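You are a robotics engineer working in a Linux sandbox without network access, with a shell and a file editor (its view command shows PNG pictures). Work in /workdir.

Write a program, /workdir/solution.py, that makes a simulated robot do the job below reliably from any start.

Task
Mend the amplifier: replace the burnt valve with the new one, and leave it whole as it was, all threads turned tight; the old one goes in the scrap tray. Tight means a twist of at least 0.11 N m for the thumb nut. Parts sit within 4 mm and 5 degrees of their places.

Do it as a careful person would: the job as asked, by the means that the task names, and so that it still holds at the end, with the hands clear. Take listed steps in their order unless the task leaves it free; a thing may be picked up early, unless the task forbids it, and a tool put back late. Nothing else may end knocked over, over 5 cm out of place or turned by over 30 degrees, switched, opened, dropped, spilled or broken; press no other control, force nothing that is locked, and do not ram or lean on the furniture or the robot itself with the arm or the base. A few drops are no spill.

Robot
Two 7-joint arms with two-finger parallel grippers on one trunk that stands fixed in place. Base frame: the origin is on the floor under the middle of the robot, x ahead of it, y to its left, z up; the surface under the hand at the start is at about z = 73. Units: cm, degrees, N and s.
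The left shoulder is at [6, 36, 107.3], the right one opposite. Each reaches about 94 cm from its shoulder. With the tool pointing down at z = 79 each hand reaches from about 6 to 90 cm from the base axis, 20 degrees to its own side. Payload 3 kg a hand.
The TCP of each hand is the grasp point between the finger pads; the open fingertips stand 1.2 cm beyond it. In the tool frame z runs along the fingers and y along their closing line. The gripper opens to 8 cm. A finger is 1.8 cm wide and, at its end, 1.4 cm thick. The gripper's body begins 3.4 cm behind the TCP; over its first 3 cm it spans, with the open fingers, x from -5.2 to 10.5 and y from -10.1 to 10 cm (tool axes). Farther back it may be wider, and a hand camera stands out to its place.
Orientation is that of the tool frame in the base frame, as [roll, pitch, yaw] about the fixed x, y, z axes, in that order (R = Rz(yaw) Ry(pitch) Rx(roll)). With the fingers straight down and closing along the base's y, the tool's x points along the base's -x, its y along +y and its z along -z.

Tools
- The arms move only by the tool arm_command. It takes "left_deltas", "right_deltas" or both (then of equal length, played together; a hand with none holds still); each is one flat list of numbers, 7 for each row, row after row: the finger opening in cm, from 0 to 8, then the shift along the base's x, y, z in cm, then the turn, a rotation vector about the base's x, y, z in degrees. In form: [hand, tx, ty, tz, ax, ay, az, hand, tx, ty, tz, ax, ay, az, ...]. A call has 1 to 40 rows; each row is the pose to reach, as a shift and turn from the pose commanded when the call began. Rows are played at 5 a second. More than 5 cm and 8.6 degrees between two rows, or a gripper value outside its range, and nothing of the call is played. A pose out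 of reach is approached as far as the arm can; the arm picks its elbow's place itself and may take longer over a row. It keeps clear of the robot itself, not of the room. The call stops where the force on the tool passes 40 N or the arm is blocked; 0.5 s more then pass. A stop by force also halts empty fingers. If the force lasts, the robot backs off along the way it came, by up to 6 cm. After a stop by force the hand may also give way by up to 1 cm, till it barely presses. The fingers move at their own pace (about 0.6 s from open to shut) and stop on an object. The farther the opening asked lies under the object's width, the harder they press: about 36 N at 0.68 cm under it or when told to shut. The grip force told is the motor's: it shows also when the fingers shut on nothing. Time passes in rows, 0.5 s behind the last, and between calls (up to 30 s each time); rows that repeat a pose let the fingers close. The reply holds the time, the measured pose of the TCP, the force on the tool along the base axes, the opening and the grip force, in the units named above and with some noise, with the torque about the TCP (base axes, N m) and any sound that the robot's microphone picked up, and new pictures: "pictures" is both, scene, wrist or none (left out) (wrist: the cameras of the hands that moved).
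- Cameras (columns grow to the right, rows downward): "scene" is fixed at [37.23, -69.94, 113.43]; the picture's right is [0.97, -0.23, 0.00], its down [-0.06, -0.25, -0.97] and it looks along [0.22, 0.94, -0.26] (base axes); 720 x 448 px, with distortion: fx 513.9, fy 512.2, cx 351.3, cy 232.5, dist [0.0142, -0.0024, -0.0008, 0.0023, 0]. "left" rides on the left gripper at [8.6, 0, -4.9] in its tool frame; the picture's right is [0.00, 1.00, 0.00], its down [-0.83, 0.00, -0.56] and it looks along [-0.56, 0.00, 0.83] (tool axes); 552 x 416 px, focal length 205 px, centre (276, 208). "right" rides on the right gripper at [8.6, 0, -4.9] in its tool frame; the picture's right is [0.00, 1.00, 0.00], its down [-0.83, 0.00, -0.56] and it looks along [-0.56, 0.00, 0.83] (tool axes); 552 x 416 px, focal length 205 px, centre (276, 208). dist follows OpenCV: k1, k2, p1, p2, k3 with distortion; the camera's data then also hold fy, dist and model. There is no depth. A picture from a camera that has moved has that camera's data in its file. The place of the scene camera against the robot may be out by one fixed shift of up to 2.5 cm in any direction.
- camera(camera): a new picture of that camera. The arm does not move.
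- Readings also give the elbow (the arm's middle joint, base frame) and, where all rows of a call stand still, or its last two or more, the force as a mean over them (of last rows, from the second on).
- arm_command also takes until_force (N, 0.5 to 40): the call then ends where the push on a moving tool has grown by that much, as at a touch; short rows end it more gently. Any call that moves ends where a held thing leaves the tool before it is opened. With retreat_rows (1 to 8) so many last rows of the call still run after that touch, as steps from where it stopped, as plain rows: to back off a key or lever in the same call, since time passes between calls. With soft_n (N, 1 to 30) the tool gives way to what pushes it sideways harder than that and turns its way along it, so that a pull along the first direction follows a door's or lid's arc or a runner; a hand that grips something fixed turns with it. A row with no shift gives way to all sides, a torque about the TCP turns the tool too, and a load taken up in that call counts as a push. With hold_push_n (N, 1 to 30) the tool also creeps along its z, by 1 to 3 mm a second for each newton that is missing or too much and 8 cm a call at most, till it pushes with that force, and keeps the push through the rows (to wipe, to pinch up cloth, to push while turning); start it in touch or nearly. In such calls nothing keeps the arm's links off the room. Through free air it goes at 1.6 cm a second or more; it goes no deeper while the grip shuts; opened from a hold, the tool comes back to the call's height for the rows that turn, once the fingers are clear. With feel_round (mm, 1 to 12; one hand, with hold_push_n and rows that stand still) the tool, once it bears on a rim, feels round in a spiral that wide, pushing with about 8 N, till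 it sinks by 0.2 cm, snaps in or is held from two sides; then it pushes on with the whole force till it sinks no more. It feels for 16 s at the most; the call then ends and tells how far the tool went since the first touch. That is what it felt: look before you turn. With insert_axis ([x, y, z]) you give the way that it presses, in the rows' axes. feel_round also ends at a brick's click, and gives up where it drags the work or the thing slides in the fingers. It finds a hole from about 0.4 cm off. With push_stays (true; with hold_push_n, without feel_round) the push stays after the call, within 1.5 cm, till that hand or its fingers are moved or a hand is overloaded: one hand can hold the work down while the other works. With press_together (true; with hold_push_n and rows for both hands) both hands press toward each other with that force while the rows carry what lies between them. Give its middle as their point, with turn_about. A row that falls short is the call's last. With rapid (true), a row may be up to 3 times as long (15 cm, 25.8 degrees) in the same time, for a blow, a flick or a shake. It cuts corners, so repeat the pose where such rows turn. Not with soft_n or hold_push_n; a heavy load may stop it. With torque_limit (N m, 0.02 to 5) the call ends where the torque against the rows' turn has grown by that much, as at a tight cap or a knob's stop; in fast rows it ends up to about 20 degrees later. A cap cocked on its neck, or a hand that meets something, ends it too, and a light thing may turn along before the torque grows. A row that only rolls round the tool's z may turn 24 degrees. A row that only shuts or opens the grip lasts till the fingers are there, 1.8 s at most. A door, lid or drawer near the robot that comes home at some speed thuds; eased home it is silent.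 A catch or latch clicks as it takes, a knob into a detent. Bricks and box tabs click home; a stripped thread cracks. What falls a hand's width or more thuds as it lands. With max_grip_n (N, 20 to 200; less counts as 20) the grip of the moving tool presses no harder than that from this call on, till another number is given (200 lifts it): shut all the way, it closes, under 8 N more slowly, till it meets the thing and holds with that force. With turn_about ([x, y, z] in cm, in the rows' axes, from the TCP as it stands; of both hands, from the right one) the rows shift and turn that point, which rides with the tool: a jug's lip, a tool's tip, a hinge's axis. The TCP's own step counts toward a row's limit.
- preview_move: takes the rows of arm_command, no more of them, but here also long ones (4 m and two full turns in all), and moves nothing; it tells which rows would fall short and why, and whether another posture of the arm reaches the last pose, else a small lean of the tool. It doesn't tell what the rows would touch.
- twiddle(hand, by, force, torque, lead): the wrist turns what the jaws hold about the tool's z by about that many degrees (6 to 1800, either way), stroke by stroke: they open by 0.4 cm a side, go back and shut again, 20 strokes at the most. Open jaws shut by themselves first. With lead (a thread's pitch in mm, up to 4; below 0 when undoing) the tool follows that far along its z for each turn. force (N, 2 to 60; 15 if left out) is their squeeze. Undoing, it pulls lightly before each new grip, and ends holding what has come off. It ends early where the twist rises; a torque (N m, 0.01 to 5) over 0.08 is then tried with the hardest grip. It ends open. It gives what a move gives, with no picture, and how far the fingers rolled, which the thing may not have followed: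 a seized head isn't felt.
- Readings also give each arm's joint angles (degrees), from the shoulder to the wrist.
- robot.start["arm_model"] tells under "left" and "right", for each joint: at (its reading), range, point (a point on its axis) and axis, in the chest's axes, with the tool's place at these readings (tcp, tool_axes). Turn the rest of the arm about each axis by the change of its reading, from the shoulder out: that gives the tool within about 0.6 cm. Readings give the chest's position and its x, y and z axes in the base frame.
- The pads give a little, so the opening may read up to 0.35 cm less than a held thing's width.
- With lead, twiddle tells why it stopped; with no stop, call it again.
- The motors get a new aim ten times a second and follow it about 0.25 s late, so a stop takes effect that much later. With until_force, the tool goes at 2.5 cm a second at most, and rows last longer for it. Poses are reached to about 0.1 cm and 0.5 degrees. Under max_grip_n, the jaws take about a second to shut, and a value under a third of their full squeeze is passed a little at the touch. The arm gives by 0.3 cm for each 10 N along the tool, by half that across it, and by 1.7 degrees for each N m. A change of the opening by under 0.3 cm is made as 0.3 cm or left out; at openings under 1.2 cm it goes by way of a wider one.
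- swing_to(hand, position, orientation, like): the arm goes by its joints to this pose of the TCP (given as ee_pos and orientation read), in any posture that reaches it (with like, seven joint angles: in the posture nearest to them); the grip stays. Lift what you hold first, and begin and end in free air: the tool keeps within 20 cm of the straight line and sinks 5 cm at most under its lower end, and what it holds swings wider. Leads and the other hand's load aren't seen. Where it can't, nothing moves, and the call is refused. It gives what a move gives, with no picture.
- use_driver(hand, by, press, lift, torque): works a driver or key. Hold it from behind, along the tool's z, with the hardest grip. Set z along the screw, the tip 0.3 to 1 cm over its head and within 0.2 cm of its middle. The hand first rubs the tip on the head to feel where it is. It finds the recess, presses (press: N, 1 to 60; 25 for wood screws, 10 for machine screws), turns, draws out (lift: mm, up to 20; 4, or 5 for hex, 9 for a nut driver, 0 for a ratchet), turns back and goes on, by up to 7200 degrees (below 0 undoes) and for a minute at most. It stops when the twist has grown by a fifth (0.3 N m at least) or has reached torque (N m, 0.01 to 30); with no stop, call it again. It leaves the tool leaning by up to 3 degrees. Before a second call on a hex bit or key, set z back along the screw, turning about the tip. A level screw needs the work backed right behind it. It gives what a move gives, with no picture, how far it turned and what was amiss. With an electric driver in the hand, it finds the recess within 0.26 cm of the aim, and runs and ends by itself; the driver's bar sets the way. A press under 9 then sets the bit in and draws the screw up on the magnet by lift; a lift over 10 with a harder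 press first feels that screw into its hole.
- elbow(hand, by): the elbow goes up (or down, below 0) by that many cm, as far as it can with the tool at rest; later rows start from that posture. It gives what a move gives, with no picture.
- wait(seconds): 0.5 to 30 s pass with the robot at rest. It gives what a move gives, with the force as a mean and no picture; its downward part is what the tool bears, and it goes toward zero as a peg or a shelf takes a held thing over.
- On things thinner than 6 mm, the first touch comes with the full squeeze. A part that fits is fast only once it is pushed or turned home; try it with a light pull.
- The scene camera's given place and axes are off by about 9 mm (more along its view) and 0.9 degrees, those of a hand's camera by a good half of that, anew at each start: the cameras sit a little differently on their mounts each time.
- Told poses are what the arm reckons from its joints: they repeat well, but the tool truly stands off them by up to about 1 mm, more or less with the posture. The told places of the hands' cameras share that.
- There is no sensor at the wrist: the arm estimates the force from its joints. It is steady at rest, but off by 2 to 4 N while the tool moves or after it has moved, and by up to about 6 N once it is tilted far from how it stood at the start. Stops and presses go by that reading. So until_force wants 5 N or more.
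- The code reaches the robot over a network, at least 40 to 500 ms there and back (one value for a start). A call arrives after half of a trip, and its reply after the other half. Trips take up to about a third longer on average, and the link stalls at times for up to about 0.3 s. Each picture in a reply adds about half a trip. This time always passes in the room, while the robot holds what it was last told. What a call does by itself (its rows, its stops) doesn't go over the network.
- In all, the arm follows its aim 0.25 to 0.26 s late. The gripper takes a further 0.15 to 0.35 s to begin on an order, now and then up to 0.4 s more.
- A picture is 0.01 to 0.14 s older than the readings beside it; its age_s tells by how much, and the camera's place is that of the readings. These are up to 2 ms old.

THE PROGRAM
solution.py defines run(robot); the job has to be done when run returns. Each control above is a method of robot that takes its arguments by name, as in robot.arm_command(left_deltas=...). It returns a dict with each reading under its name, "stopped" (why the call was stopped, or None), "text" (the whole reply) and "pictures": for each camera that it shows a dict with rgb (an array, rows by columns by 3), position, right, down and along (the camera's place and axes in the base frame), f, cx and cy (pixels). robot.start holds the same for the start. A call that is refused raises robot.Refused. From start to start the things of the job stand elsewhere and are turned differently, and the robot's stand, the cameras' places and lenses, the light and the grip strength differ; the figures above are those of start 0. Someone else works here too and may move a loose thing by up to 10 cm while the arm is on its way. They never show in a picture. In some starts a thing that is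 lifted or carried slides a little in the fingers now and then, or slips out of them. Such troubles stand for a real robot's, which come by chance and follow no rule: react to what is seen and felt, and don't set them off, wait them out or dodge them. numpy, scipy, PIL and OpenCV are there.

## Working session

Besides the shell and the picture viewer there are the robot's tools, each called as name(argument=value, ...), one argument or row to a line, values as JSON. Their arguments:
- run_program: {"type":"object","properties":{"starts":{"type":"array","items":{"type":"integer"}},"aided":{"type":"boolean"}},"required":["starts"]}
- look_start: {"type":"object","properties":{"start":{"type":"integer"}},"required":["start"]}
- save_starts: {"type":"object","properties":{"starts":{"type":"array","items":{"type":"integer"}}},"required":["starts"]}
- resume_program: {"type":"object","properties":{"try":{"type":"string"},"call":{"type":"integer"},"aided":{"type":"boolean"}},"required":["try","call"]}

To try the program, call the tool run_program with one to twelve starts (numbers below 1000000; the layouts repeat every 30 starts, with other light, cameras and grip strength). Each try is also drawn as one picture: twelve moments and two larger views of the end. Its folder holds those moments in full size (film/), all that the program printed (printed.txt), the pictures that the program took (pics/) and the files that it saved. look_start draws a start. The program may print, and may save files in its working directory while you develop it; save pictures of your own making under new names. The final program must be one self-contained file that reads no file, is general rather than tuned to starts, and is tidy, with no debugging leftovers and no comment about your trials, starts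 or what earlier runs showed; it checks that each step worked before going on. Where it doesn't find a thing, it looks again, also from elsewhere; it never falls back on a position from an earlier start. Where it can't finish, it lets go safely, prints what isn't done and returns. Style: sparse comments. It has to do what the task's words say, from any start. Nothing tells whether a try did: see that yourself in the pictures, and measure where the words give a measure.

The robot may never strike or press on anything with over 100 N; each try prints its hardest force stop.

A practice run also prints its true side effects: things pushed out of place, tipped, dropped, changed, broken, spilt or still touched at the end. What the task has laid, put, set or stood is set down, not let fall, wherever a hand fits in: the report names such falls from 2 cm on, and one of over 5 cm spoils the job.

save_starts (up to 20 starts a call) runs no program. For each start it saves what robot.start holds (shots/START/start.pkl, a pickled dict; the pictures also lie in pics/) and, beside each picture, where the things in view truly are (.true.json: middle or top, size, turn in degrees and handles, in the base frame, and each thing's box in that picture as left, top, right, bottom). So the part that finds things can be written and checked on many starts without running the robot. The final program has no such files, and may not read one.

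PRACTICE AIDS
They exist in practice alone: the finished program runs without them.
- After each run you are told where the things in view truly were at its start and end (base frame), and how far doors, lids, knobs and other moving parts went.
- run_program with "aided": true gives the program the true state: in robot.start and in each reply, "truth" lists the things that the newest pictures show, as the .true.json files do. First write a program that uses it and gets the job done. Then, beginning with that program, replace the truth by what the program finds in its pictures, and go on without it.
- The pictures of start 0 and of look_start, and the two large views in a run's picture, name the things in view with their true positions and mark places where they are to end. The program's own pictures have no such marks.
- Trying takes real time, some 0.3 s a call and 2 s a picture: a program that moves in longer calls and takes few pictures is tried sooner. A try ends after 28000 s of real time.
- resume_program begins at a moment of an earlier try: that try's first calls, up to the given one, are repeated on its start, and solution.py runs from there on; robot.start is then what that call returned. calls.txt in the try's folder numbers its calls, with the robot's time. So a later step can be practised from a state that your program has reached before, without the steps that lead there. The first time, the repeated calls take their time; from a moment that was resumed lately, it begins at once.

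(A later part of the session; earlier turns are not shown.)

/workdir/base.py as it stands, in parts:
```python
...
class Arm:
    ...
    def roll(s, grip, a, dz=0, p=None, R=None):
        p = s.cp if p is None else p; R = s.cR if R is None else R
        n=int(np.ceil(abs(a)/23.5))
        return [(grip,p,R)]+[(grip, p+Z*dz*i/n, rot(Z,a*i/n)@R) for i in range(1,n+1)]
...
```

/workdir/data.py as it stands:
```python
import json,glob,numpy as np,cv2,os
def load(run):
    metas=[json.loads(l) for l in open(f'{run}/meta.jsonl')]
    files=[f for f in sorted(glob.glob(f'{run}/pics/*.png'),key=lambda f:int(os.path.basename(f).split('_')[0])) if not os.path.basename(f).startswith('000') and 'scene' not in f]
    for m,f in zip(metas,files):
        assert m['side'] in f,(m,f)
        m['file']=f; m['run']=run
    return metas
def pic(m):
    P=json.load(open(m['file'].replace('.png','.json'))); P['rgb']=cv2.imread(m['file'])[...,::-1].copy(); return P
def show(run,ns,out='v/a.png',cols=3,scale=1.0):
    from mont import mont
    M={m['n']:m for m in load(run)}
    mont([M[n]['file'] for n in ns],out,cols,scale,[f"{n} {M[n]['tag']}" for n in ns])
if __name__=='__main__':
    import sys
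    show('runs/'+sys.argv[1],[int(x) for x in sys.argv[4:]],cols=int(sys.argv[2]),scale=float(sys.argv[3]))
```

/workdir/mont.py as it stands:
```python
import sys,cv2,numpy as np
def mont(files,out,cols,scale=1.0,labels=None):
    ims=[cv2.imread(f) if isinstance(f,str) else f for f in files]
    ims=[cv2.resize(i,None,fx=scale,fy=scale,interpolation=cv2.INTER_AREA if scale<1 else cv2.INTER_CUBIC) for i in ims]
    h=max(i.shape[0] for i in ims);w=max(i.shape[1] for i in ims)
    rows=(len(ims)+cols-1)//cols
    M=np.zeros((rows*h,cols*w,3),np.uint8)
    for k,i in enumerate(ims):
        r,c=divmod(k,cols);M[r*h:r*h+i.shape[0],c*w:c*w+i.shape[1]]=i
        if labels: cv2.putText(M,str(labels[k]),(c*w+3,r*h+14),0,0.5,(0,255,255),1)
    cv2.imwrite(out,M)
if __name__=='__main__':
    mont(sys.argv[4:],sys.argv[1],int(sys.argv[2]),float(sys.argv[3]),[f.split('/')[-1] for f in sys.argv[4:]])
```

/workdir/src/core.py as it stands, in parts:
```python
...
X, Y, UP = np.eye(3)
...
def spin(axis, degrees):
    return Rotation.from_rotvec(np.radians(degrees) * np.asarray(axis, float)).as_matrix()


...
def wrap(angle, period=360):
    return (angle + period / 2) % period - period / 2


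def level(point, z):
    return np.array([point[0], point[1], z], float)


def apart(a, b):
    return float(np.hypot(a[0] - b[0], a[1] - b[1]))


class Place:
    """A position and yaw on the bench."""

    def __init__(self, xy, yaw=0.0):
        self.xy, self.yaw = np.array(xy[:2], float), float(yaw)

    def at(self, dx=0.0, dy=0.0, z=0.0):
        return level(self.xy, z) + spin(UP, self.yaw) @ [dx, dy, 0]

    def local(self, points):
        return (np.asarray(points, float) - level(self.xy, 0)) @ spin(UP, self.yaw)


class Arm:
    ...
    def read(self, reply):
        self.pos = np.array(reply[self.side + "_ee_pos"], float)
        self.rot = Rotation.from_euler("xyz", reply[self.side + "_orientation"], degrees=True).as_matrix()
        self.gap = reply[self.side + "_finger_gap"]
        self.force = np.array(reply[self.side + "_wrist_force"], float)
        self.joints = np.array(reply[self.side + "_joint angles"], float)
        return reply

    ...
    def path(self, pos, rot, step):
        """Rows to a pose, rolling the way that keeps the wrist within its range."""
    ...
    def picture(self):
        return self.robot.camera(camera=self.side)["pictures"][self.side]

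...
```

View /workdir/v/a.png

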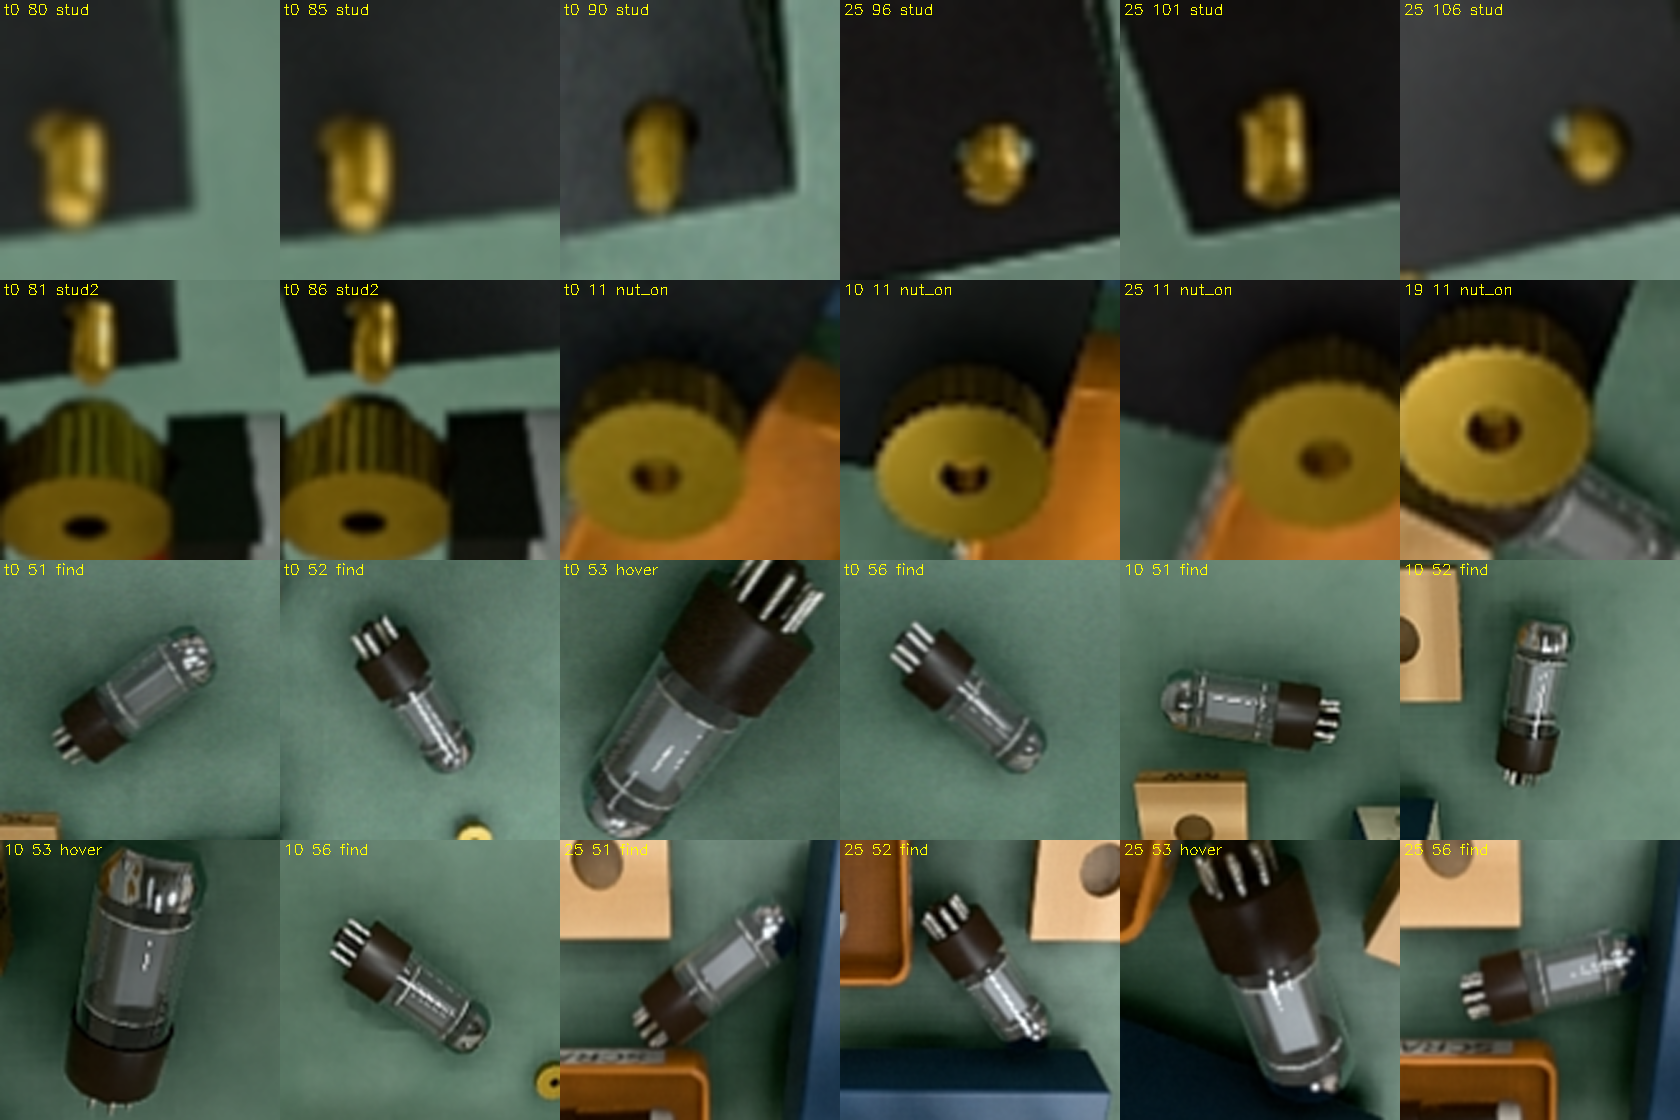

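```bash
cd /workdir
cat > src/see.py <<'EOF'


def ramp(value, low, high):
    return np.clip((value - low) / (high - low), 0, 1)


def circle(radius, z, n=24):
    a = np.linspace(0, 2 * np.pi, n, endpoint=False)
    return np.column_stack([radius * np.cos(a), radius * np.sin(a), np.full(n, float(z))])


def grid(xs, ys, zs):
    return np.array(list(product(xs, ys, zs)), float)


def cylinder(radius, low, high):
    return np.vstack([circle(radius, low), circle(radius, high)])


def border(hx, hy, z):
    """Points along the sides of a rectangle."""
    along = np.linspace(-0.8, 0.8, 4)
    return np.vstack([grid(hx * along, (-hy, hy), [z]), grid((-hx, hx), hy * along, [z])])


class View:
    """A hand camera's picture, balanced on the bench's colour and sorted into colour classes."""

    def __init__(self, picture, mount):
        self.picture = picture
        self.remount(mount)
        rgb = cv2.GaussianBlur(picture["rgb"].astype(np.float32), (0, 0), 0.6)
        hue, sat, _ = cv2.split(cv2.cvtColor(rgb, cv2.COLOR_RGB2HSV))
        green = (hue > 95) & (hue < 190) & (sat > 0.11) & (sat < 0.45)
        if green.mean() > 0.05:
            rgb *= np.float32([104, 132, 116]) / np.median(rgb[green], 0)
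        self.rgb = rgb
        hue, sat, val = cv2.split(cv2.cvtColor(rgb, cv2.COLOR_RGB2HSV))

        def hues(low, high, soft):
            return ramp(np.abs(wrap(hue - (low + high) / 2)), (high - low) / 2 + soft, (high - low) / 2)

        warm = (rgb[..., 0] + 4) / (rgb[..., 1] + 4)
        grey = ramp(rgb[..., 1] - rgb[..., 0], 0.13 * val + 3, 0.07 * val + 2) * ramp(sat, 0.4, 0.25)
        self.classes = {
            "bench": hues(115, 175, 12) * ramp(sat, 0.09, 0.14) * ramp(sat, 0.55, 0.45) * ramp(val, 30, 45),
            "brass": hues(40, 60, 5) * ramp(sat, 0.28, 0.42) * ramp(val, 45, 100),
            "orange": hues(18, 34, 5) * ramp(sat, 0.55, 0.65) * ramp(val, 60, 90),
            "red": hues(-8, 12, 6) * ramp(sat, 0.45, 0.6) * ramp(val, 70, 110),
            "blue": hues(200, 230, 10) * ramp(sat, 0.25, 0.35),
            "brown": ramp(warm, 1.0, 1.12) * ramp(val, 130, 95) * ramp(sat, 0.75, 0.6),
            "dark": ramp(val, 115, 85) * np.maximum(grey, ramp(val, 45, 30)),
            "grey": grey * ramp(val, 45, 70),
            "light": grey * ramp(val, 90, 130),
        }

    def remount(self, mount):
        axes = np.array([self.picture[name] for name in ("right", "down", "along")], float)
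        self.origin = np.array(self.picture["position"]) + mount[:3] @ axes
        self.axes = Rotation.from_rotvec(mount[3:], degrees=True).as_matrix() @ axes

    def project(self, points):
        q = (points - self.origin) @ self.axes.T
        return q[..., :2] / np.maximum(q[..., 2:], 0.5) * self.picture["f"] + [self.picture["cx"] - 0.5, self.picture["cy"] - 0.5]

    def inside(self, pixels, margin=2):
        return ((pixels >= margin) & (pixels <= np.array(self.rgb.shape[1::-1]) - 1 - margin)).all(-1)

    def sample(self, image, pixels):
        flat = pixels.reshape(-1, 2).astype(np.float32)
        rows = np.resize(flat, (len(flat) // 1024 + 1, 1024, 2))
        out = cv2.remap(np.float32(image), rows, None, cv2.INTER_LINEAR)
        return out.reshape(-1, *image.shape[2:])[:len(flat)].reshape(pixels.shape[:-1] + image.shape[2:])

    def shows(self, name, points):
        return self.sample(self.classes[name], self.project(points))


def likeness(views, marks, centres, rot):
    """How well the marks (class, weight, points) of a thing match the views, at most 1, for each centre."""
    total = sum(weight * view.shows(name, centres[:, None] + points @ rot.T).mean(1)
                for view in views for name, weight, points in marks)
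    return total / len(views) / sum(weight for _, weight, _ in marks if weight > 0)


def search(views, marks, centre, radius, step, yaws, tilt=np.eye(3)):
    """The best matching place around a centre, and its likeness."""
    centre, turn = np.array(centre, float), abs(yaws[1] - yaws[0]) if len(yaws) > 1 else 0
    for _ in range(3):
        spread = step * np.arange(-np.ceil(radius / step), np.ceil(radius / step) + 1)
        centres = centre + grid(spread, spread, [0])
        scores = np.array([likeness(views, marks, centres, spin(UP, yaw) @ tilt) for yaw in yaws])
        i, j = np.unravel_index(scores.argmax(), scores.shape)
        centre, yaw = centres[j], yaws[i]
        radius, step, turn = step, step / 2.5, turn / 2.5
        yaws = yaw + turn * np.arange(-2, 3) if turn else [yaw]
    return Place(centre, yaw), float(scores.max())


def outline(view, parts):
    """Samples along the parts' outlines, each as two point numbers and a share between them."""
    samples, first = [], 0
    for part in parts:
        pixels = view.project(part)
        hull = cv2.convexHull(np.float32(pixels), returnPoints=False)[:, 0]
        for a, b in zip(hull, np.roll(hull, -1)):
            n = int(min(np.linalg.norm(pixels[b] - pixels[a]), 400) / 4) + 1
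            samples += [(first + a, first + b, (k + 0.5) / n) for k in range(n)]
        first += len(part)
    a, b, share = np.array(samples).T
    return a.astype(int), b.astype(int), share[:, None]


def fit(view, shape, start, leeway, reaches=(3.0, 2.0, 1.5), colour=None):
    """Adjust the numbers of shape(numbers) till its outlines lie on edges; also gives the share that does."""
    numbers = start = np.array(start, float)
    image = view.rgb if colour is None else 100 * view.classes[colour][..., None].repeat(3, 2)
    for reach in reaches:
        a, b, share = outline(view, shape(numbers))
        pixels = view.project(np.vstack(shape(numbers)))
        side = pixels[b] - pixels[a]
        spots = pixels[a] + share * side
        normals = side[:, ::-1] * [1, -1] / (np.linalg.norm(side, axis=1, keepdims=True) + 1e-9)
        offsets = np.arange(-reach - 0.75, reach + 0.76, 0.125)
        profile = view.sample(image, spots[:, None] + offsets[:, None] * normals[:, None])
        change = profile[:, :-12] - profile[:, 12:]
        strength = np.linalg.norm(change, axis=2) * (1 if colour is None else change[..., 0] > 0)
        best = strength.argmax(1)
        seen = view.inside(spots, reach + 1)
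        weight = ramp(strength.max(1), 6, 25) * seen * (best > 0) * (best < strength.shape[1] - 1)
        edges = spots + offsets[best + 6, None] * normals

        def misses(trial):
            pixels = view.project(np.vstack(shape(trial)))
            off = ((pixels[a] + share * (pixels[b] - pixels[a]) - edges) * normals).sum(1)
            return np.concatenate([weight * off, 0.3 * (trial - start) / leeway])

        solved = least_squares(misses, numbers, loss="cauchy", f_scale=max(0.4, reach / 4), x_scale=leeway)
        numbers = solved.x
    return numbers, float((weight * (np.abs(solved.fun[:len(a)]) < 0.9)).sum() / max(seen.sum(), 8))


def fit_flat(view, parts, place, z, **options):
    """Refine the place of a thing that stands level with its origin at height z."""
    def shape(n):
        return [level(n, z) + part @ spin(UP, n[2]).T for part in parts]
    numbers, share = fit(view, shape, [*place.xy, place.yaw], np.array([0.5, 0.5, 4.0]), **options)
    return Place(numbers, numbers[2]), share
EOF
cat > ev.py <<'EOF'
import runpy,sys
from data import *
from mont import mont
G={}
exec(''.join(open(f'src/{f}.py').read() for f in ('core','room','see')+(('things',) if os.path.exists('src/things.py') else ())),G)
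globals().update({k:v for k,v in G.items() if not k.startswith('__')})
def tr(m,name): return [t for t in m['truth'] if t['name']==name]
def draw(view,parts,centre,w=60,size=280,col=(0,0,255)):
    u=view.project(np.array(centre,float)); s=size/w
    im=cv2.warpAffine(view.picture['rgb'][...,::-1],np.array([[s,0,size/2-s*u[0]],[0,s,size/2-s*u[1]]]),(size,size),flags=cv2.INTER_CUBIC)
    for p in parts:
        h=cv2.convexHull(np.float32((view.project(p)-u)*s+size/2)); cv2.polylines(im,[np.int32(h*16)],True,col,1,cv2.LINE_AA,4)
    return im
EOF
cat > t1.py <<'EOF'
from ev import *
NUT=[("brass",1,circle(0.62,0,8)),("brass",-0.6,circle(1.25,0,12)),("brass",-0.15,circle(0,0,1))]
for r in ('015_start0','015_start10','015_start19','015_start25'):
  M=load('runs/'+r); C=np.array(tr(M[0],'valve cage')[0]['centre'])
  for side in ('right','left'):
    obs=[]
    for m in M:
        if m['side']==side and m['tag'] in('calib','survey'):
            v=View(pic(m),np.zeros(6))
            for k,(dx,dy) in enumerate(product((-2.8,2.8),(-8.8,8.8))):
                n=level(C,90.2)+[dx,dy,0]
                if side=='left' and dy<0: continue
                if not v.inside(v.project(n),15): continue
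                p,s=search([v],NUT,n,1.5,0.2,[0]); q,sh=fit_flat(v,[circle(0.95,0)],p,90.2,reaches=(2,1.5))
                if s>0.5 and sh>0.6: obs.append((v,k,v.project(q.at(z=90.2)),s,sh))
    S=grid((-2.8,2.8),(-8.8,8.8),[0])
    def res(x):
        out=[]
        for v,k,u,*_ in obs:
            v.remount(x[:6]); out+=list(v.project(Place(x[6:8],x[8]).at(*S[k,:2],x[9]))-u)
        return np.array(out+list(0.3*x[:6]/0.5)+[0.3*(x[9]-90.2)/0.06])
    o=least_squares(res,[0]*6+[C[0],C[1],0,90.2],loss='soft_l1',f_scale=0.4); x=o.x
    print(r,side,len(obs),'mount',x[:6].round(2),'amp',(x[6:8]-C[:2]).round(2),x[8:].round(2),'rms',np.sqrt(np.mean(o.fun[:-7]**2)).round(2),'min s',round(min(o[3] for o in obs),2),round(min(o[4] for o in obs),2))
    np.save(f'runs/{r}/mount_{side}.npy',x[:6]); E=[]
    for m in M:
        if m['side']==side and m['tag'] in('nut_on','nut_done','nut_parked','nut_bench'):
            v=View(pic(m),x[:6]); t=min(tr(m,'thumb nut'),key=lambda t:apart(t['centre'],m['pos'])); z=90.2 if t['centre'][2]>80 else 74.3
            p,s=search([v],NUT,level(m['pos'],z),1.5,0.2,[0]); q,sh=fit_flat(v,[circle(0.95,0)],p,z,reaches=(2,1.5))
            E.append('%s%.2f,%.2f(%.1f %.1f)'%(m['tag'][4],*(q.xy-t['centre'][:2]),s,sh))
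    print('   ',' '.join(E))
EOF
python3 t1.py
```

```text
015_start0 right 17 mount [ 0.5  -0.42 -0.02  0.65  0.35  0.47] amp [-0.04 -0.07] [7.00e-02 9.02e+01] rms 0.26 min s 0.73 0.71
    o-0.04,-0.08(1.0 0.5) p-0.07,-0.05(1.0 0.6) o-0.05,-0.09(1.0 0.6) p-0.02,-0.05(1.0 0.6) b-0.06,-0.08(1.0 0.6) d0.12,-0.08(1.0 0.7) b0.01,-0.08(1.0 0.6) d0.12,-0.09(1.0 0.6)
015_start0 left 6 mount [ 0.56 -0.36 -0.3  -0.34 -0.32 -0.56] amp [ 0.11 -0.18] [ 0.87 90.2 ] rms 0.13 min s 0.7 0.62
    o0.05,-0.12(0.9 0.6) p0.03,-0.06(1.0 0.7) o0.01,-0.21(0.9 0.5) p-0.02,-0.12(1.0 0.5) b0.02,-0.13(1.0 0.7) d-0.02,-0.09(0.9 0.6) b-0.02,-0.12(1.0 0.5) d-0.03,-0.02(1.0 0.5)
015_start10 right 21 mount [ 0.2  -0.27 -0.44 -0.07  0.01 -0.09] amp [ 0.02 -0.03] [ 0.18 90.2 ] rms 0.24 min s 0.66 0.63
    o-0.01,-0.05(1.0 0.8) p0.01,-0.05(1.0 0.8) o0.11,-0.06(1.0 0.8) p0.02,-0.11(1.0 0.8)
015_start10 left 5 mount [-0.23 -0.6   0.01 -0.03 -0.    0.05] amp [-0.01 -0.17] [-0.27 90.2 ] rms 0.07 min s 0.66 0.71
    o0.16,-0.00(0.9 0.5) p-0.01,-0.04(1.0 0.5) o0.15,-0.08(1.0 0.5) p0.05,-0.11(1.0 0.6)
015_start19 right 8 mount [ 0.31  0.4   1.34 -0.08 -0.26 -0.48] amp [ 0.03 -0.14] [-0.2 90.2] rms 0.23 min s 0.8 0.62
    o-0.07,-0.07(1.0 0.7) p-0.05,-0.16(1.0 0.8) o-0.10,-0.07(1.0 0.8) p-0.02,-0.19(1.0 0.7)
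015_start19 left 7 mount [-0.34 -0.45 -0.68 -0.13  0.03  0.05] amp [0.19 0.02] [ 0.86 90.2 ] rms 0.13 min s 0.71 0.83
    o0.05,-0.07(0.9 0.5) p0.05,-0.02(1.0 0.5) o-0.06,0.05(1.0 0.5)
015_start25 right 13 mount [-0.75  0.04  0.55 -0.04 -0.17 -0.13] amp [ 0.09 -0.17] [-0.18 90.2 ] rms 0.23 min s 0.67 0.62
    o-0.04,-0.06(1.0 0.6) p0.05,-0.11(1.0 0.6) o-0.04,-0.00(1.0 0.6) p-0.01,-0.15(1.0 0.5) b0.05,-0.14(1.0 0.6)
015_start25 left 4 mount [ 0.   -0.22  0.34 -0.8  -0.01  0.03] amp [-0.12  0.22] [ 0.41 90.21] rms 0.13 min s 0.75 0.62
    o0.47,-0.14(0.9 0.6) p-0.18,0.24(1.0 0.5) o0.47,-0.09(1.0 0.6) p-0.22,0.32(1.0 0.6) b-0.15,0.24(1.0 0.5) d0.52,-0.16(1.0 0.6) b-0.25,0.27(1.0 0.5) d0.45,-0.06(1.0 0.5)
```

```bash
cd /workdir && cat > t2.py <<'EOF'
from ev import *
NUT=[("brass",1,circle(0.62,0,8)),("brass",-0.6,circle(1.25,0,12)),("brass",-0.15,circle(0,0,1))]
ims=[];R=[]
for r in ('015_start0','015_start10','015_start19','015_start25'):
  M=load('runs/'+r)
  for m in [m for m in M if m['tag'] in('nut_on','nut_parked')][:3]+[m for m in M if m['tag'] in('nut_on','nut_parked')][4:7]:
            v=View(pic(m),np.load(f"runs/{r}/mount_{m['side']}.npy")); t=min(tr(m,'thumb nut'),key=lambda t:apart(t['centre'],m['pos'])); z=90.2 if t['centre'][2]>80 else 74.3
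            p,s=search([v],NUT,level(m['pos'],z),1.5,0.2,[0])
            sh=lambda n:[level(n,z)+circle(n[2],0)]
            n,share=fit(v,sh,[*p.xy,0.95],np.array([.5,.5,.5]),(2,1.5)); R.append((round(n[2],3),round(share,2)))
            ims.append(draw(v,sh(n),level(n,z),w=50))
print(R); mont(ims,'v/a.png',6,0.9)
EOF
python3 t2.py
```

```text
[(np.float64(1.004), 0.92), (np.float64(1.006), 1.0), (np.float64(1.0), 0.97), (np.float64(1.007), 0.96), (np.float64(1.006), 1.0), (np.float64(1.018), 1.0), (np.float64(0.996), 0.96), (np.float64(1.001), 1.0), (np.float64(0.995), 0.96), (np.float64(1.017), 1.0), (np.float64(1.012), 1.0), (np.float64(1.019), 1.0), (np.float64(0.993), 0.91), (np.float64(0.988), 1.0), (np.float64(0.992), 0.97), (np.float64(1.01), 0.92), (np.float64(1.024), 1.0), (np.float64(1.039), 1.0), (np.float64(1.006), 0.96), (np.float64(1.008), 1.0), (np.float64(0.998), 0.92), (np.float64(1.013), 0.93), (np.float64(1.013), 1.0), (np.float64(1.022), 1.0)]
```

View /workdir/v/a.png

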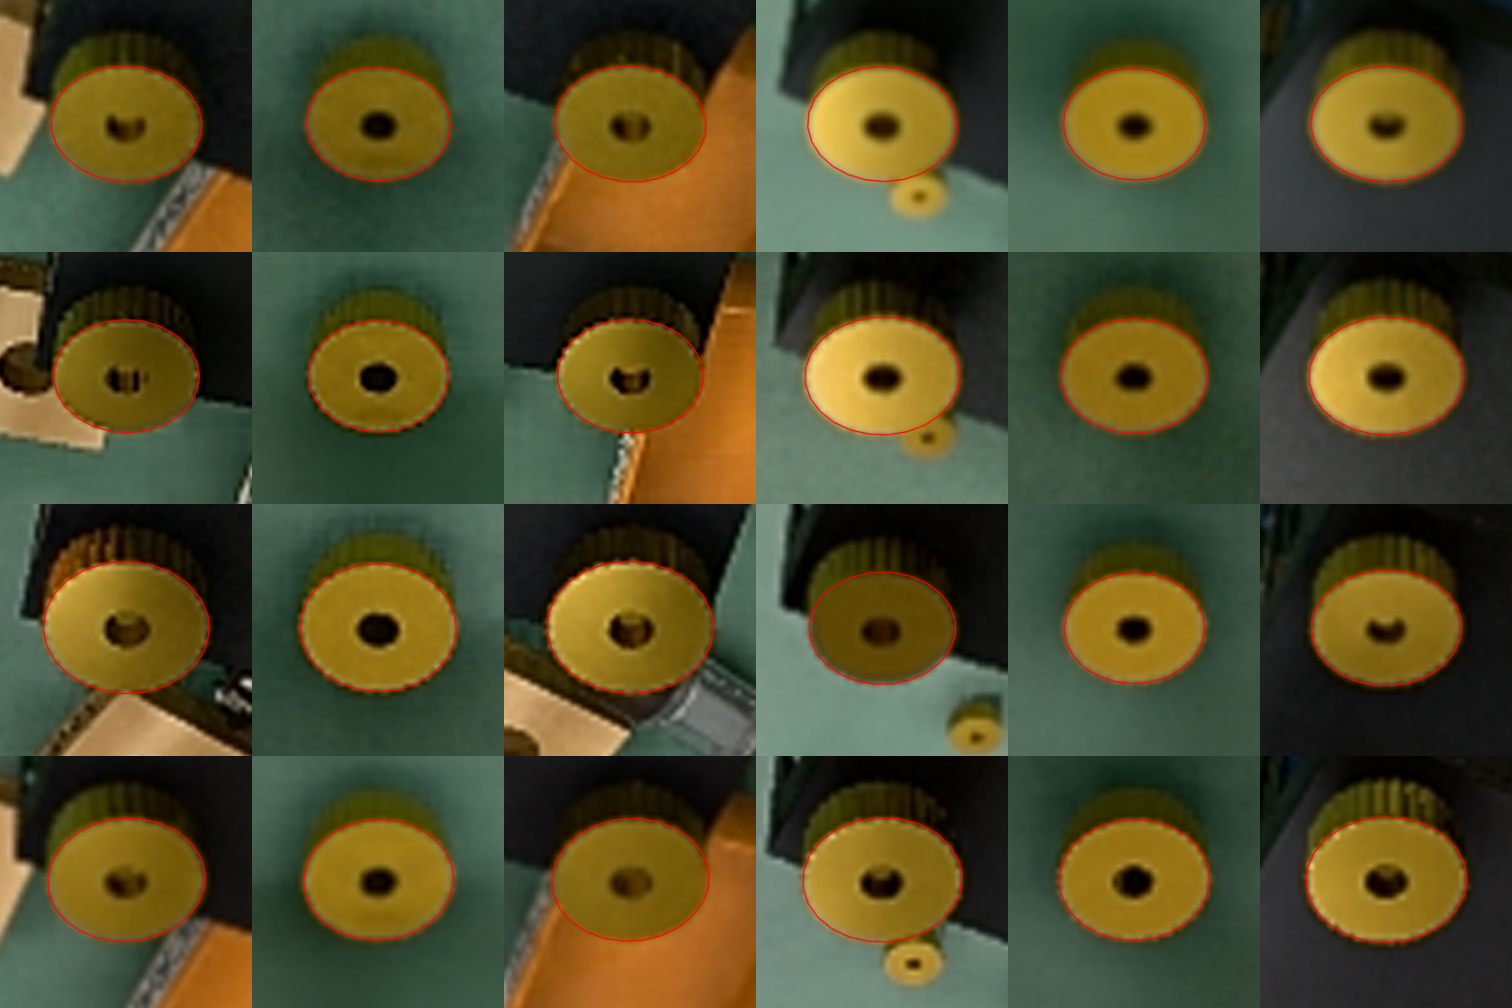

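```bash
cd /workdir && python3 - <<'EOF'
s=open('t1.py').read()
s=s.replace("q,sh=fit_flat(v,[circle(0.95,0)],p,90.2,reaches=(2,1.5))","q,sh=ff(v,p,90.2)").replace("q,sh=fit_flat(v,[circle(0.95,0)],p,z,reaches=(2,1.5))","q,sh=ff(v,p,z)")
s=s.replace("for r in (","""def ff(v,p,z):
    n,sh=fit(v,lambda n:[level(n,z)+circle(n[2],0)],[*p.xy,1.0],np.array([.5,.5,.1]),(2,1.5)); return Place(n),sh
for r in (""",1).replace("sh>0.6","sh>0.75")
open('t1.py','w').write(s)
EOF
python3 t1.py | sed 's/([0-9. ]*)//g'
cat > t3.py <<'EOF'
from ev import *
ims=[]
np.set_printoptions(precision=2,suppress=True)
for r in ('015_start0','015_start10'):
  M=load('runs/'+r)
  def V(m): return View(pic(m),np.load(f"runs/{r}/mount_{m['side']}.npy"))
  def first(tag,k=0): return [m for m in M if m['tag']==tag][k]
  C=level(tr(M[0],'valve cage')[0]['centre'],0)
  rect=lambda c,z:(lambda n:[c+grid(n[:2],n[2:4],[z])])
  for tag,k,name,z,n0 in (('cage_on',0,'valve cage',88.9,[-4,4,-10,10]),('cage_parked',0,'valve cage',82.7,[-4,4,-10,10]),('valves',0,None,79.2,[-5.3,10.5,-12.5,12.5]),('calib',0,None,79.2,[-5.3,10.5,-12.5,12.5]),('calib',2,None,79.2,[-5.3,10.5,-12.5,12.5]),('damper_on',0,'valve damper',88.0,[-2,2,-5,5]),('damper_parked',0,'valve damper',74.5,[-5,5,-2,2]),('tray',0,'scrap tray',76.2,[-4.25,4.25,-6.25,6.25])):
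    m=first(tag,k); v=V(m); c=level(tr(m,name)[0]['centre'],0) if name else C
    n,s=fit(v,rect(c,z),n0,np.full(4,1.),(5,3,1.5)); print(r,tag,n,round(s,2))
    if r[-2]=='t': ims.append(draw(v,rect(c,z)(n),level(c,z),w=330 if name in(None,'valve cage') else 170,size=400))
  m=first('valves'); v=V(m)
  if r[-2]=='t':
    ims.append(draw(v,[cylinder(0.45,79.2,88.7)+C+s for s in grid((-2.8,2.8),(-8.8,8.8),[0])]+[cylinder(0.2,88.7,89.9)+C+s for s in grid((-2.8,2.8),(-8.8,8.8),[0])],C+[0,-6,85],w=150,size=400))
    m=first('cage_on'); v=V(m); ims.append(draw(v,[grid((-.5,.5),(-4,4),[91.4])+C]+[cylinder(0.2,88.9,89.9)+C+s for s in grid((-2.8,2.8),(-8.8,8.8),[0])],level(C,90),w=250,size=400))
    m=first('find',1); v=V(m); c=np.array([t for t in tr(m,'valve') if t['tilt']>10][0]['centre'])
    def vs(n): 
        R=spin(UP,n[2])@spin(Y,92)
        return [level(n,74.55)+p@R.T for p in (cylinder(n[5],n[3],n[4]),np.vstack([cylinder(1.45,n[4],3.3),circle(1.1,4.0),circle(0.4,4.4)]))]
    n,s=fit(v,vs,[*c[:2],122,-3.1,-1,1.6],np.array([.05,.05,10,1,1,.2]),(5,3,1.5)); print(n,c,s); ims.append(draw(v,vs(n),c,w=100,size=400))
    m=first('hover'); v=V(m); n,s=fit(v,vs,n,np.array([.05,.05,10,1,1,.2]),(5,3,1.5)); print(n,c,s); ims.append(draw(v,vs(n),c,w=160,size=400))
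mont(ims,'v/a.png',4,1)
EOF
python3 t3.py
```

```text
015_start0 right 21 mount [ 0.47 -0.43 -0.01  0.66  0.33  0.44] amp [-0.02 -0.07] [6.00e-02 9.02e+01] rms 0.15 min s 0.73 0.85
    o0.01,-0.08 p-0.04,-0.09 o-0.03,-0.06 p0.03,-0.07 b-0.03,-0.07 d0.04,-0.07 b0.06,-0.09 d0.04,-0.11
015_start0 left 11 mount [ 0.5  -0.45 -0.42 -0.2  -0.56 -0.6 ] amp [-0.05 -0.11] [-0.29 90.2 ] rms 0.17 min s 0.7 0.92
    o0.03,-0.08 p0.01,-0.10 o-0.01,-0.11 p-0.01,-0.13 b0.01,-0.11 d-0.03,-0.09 b-0.03,-0.14 d0.02,-0.06
015_start10 right 20 mount [ 0.2  -0.28 -0.45 -0.06  0.01 -0.08] amp [ 0.01 -0.03] [ 0.21 90.2 ] rms 0.21 min s 0.85 0.83
    o0.03,-0.02 p0.04,-0.04 o0.09,-0.04 p0.02,-0.07
015_start10 left 11 mount [-0.21 -0.58  0.01 -0.03 -0.01 -0.03] amp [ 0.04 -0.11] [-0.37 90.2 ] rms 0.18 min s 0.66 0.79
    o0.06,-0.03 p0.08,-0.02 o0.06,-0.09 p0.12,-0.05
015_start19 right 21 mount [ 0.38  0.39  1.13 -0.24 -0.14 -0.38] amp [-0.06 -0.05] [ 0.11 90.21] rms 0.16 min s 0.8 0.83
    o-0.08,-0.05 p-0.08,-0.11 o-0.08,-0.05 p-0.04,-0.13
015_start19 left 11 mount [-0.31 -0.44 -0.43 -0.08  0.27  0.14] amp [ 0.08 -0.01] [ 0.16 90.2 ] rms 0.28 min s 0.71 0.92
    o0.04,0.03 p0.09,0.01 o-0.01,-0.00
015_start25 right 22 mount [-0.65  0.05  0.44 -0.06 -0.1  -0.  ] amp [ 0.09 -0.03] [2.000e-02 9.021e+01] rms 0.29 min s 0.67 0.77
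    o0.11,-0.05 p0.12,0.01 o0.07,-0.04 p0.05,-0.06 b0.12,-0.03
015_start25 left 11 mount [-0.27  0.02  0.63 -0.84  0.15  0.02] amp [ 0.1  -0.03] [-9.00e-02  9.02e+01] rms 0.17 min s 0.75 0.79
    o0.11,-0.04 p0.15,-0.07 o0.09,-0.03 p0.08,-0.05 b0.19,-0.08 d0.08,0.01 b0.09,-0.03 d0.05,0.00
015_start0 cage_on [ -3.97   3.99 -10.06   9.91] 0.93
015_start0 cage_parked [ -3.94   4.02 -10.18   9.87] 0.97
015_start0 valves [ -5.23  10.15 -12.3   12.02] 0.59
015_start0 calib [ -5.42  10.31 -12.27  12.22] 0.18
015_start0 calib [ -5.39  10.38 -12.43  12.68] 0.26
015_start0 damper_on [-2.02  1.97 -5.02  4.95] 0.97
015_start0 damper_parked [-5.    4.99 -2.13  1.91] 1.0
015_start0 tray [-4.43  4.29 -6.32  5.89] 0.76
[ 45.59  -5.43 125.21  -2.96  -0.48   1.53] [45.6 -5.2 74.5] 0.494530400143394
[ 45.52  -5.27 124.51  -3.17  -0.65   1.56] [45.6 -5.2 74.5] 0.6131640978095946
015_start10 cage_on [ -3.83   4.19 -10.11   9.92] 0.77
015_start10 cage_parked [ -3.81   4.19 -10.13   9.9 ] 0.99
015_start10 valves [ -5.16  10.32 -12.3   12.  ] 0.59
015_start10 calib [ -4.77  10.36 -12.34  10.9 ] 0.42
015_start10 calib [ -5.39  10.4  -12.44  12.31] 0.48
015_start10 damper_on [-1.91  2.12 -5.1   4.93] 1.0
015_start10 damper_parked [-5.26  5.12 -2.06  1.93] 0.92
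015_start10 tray [-3.92  4.28 -6.26  5.92] 0.92
```

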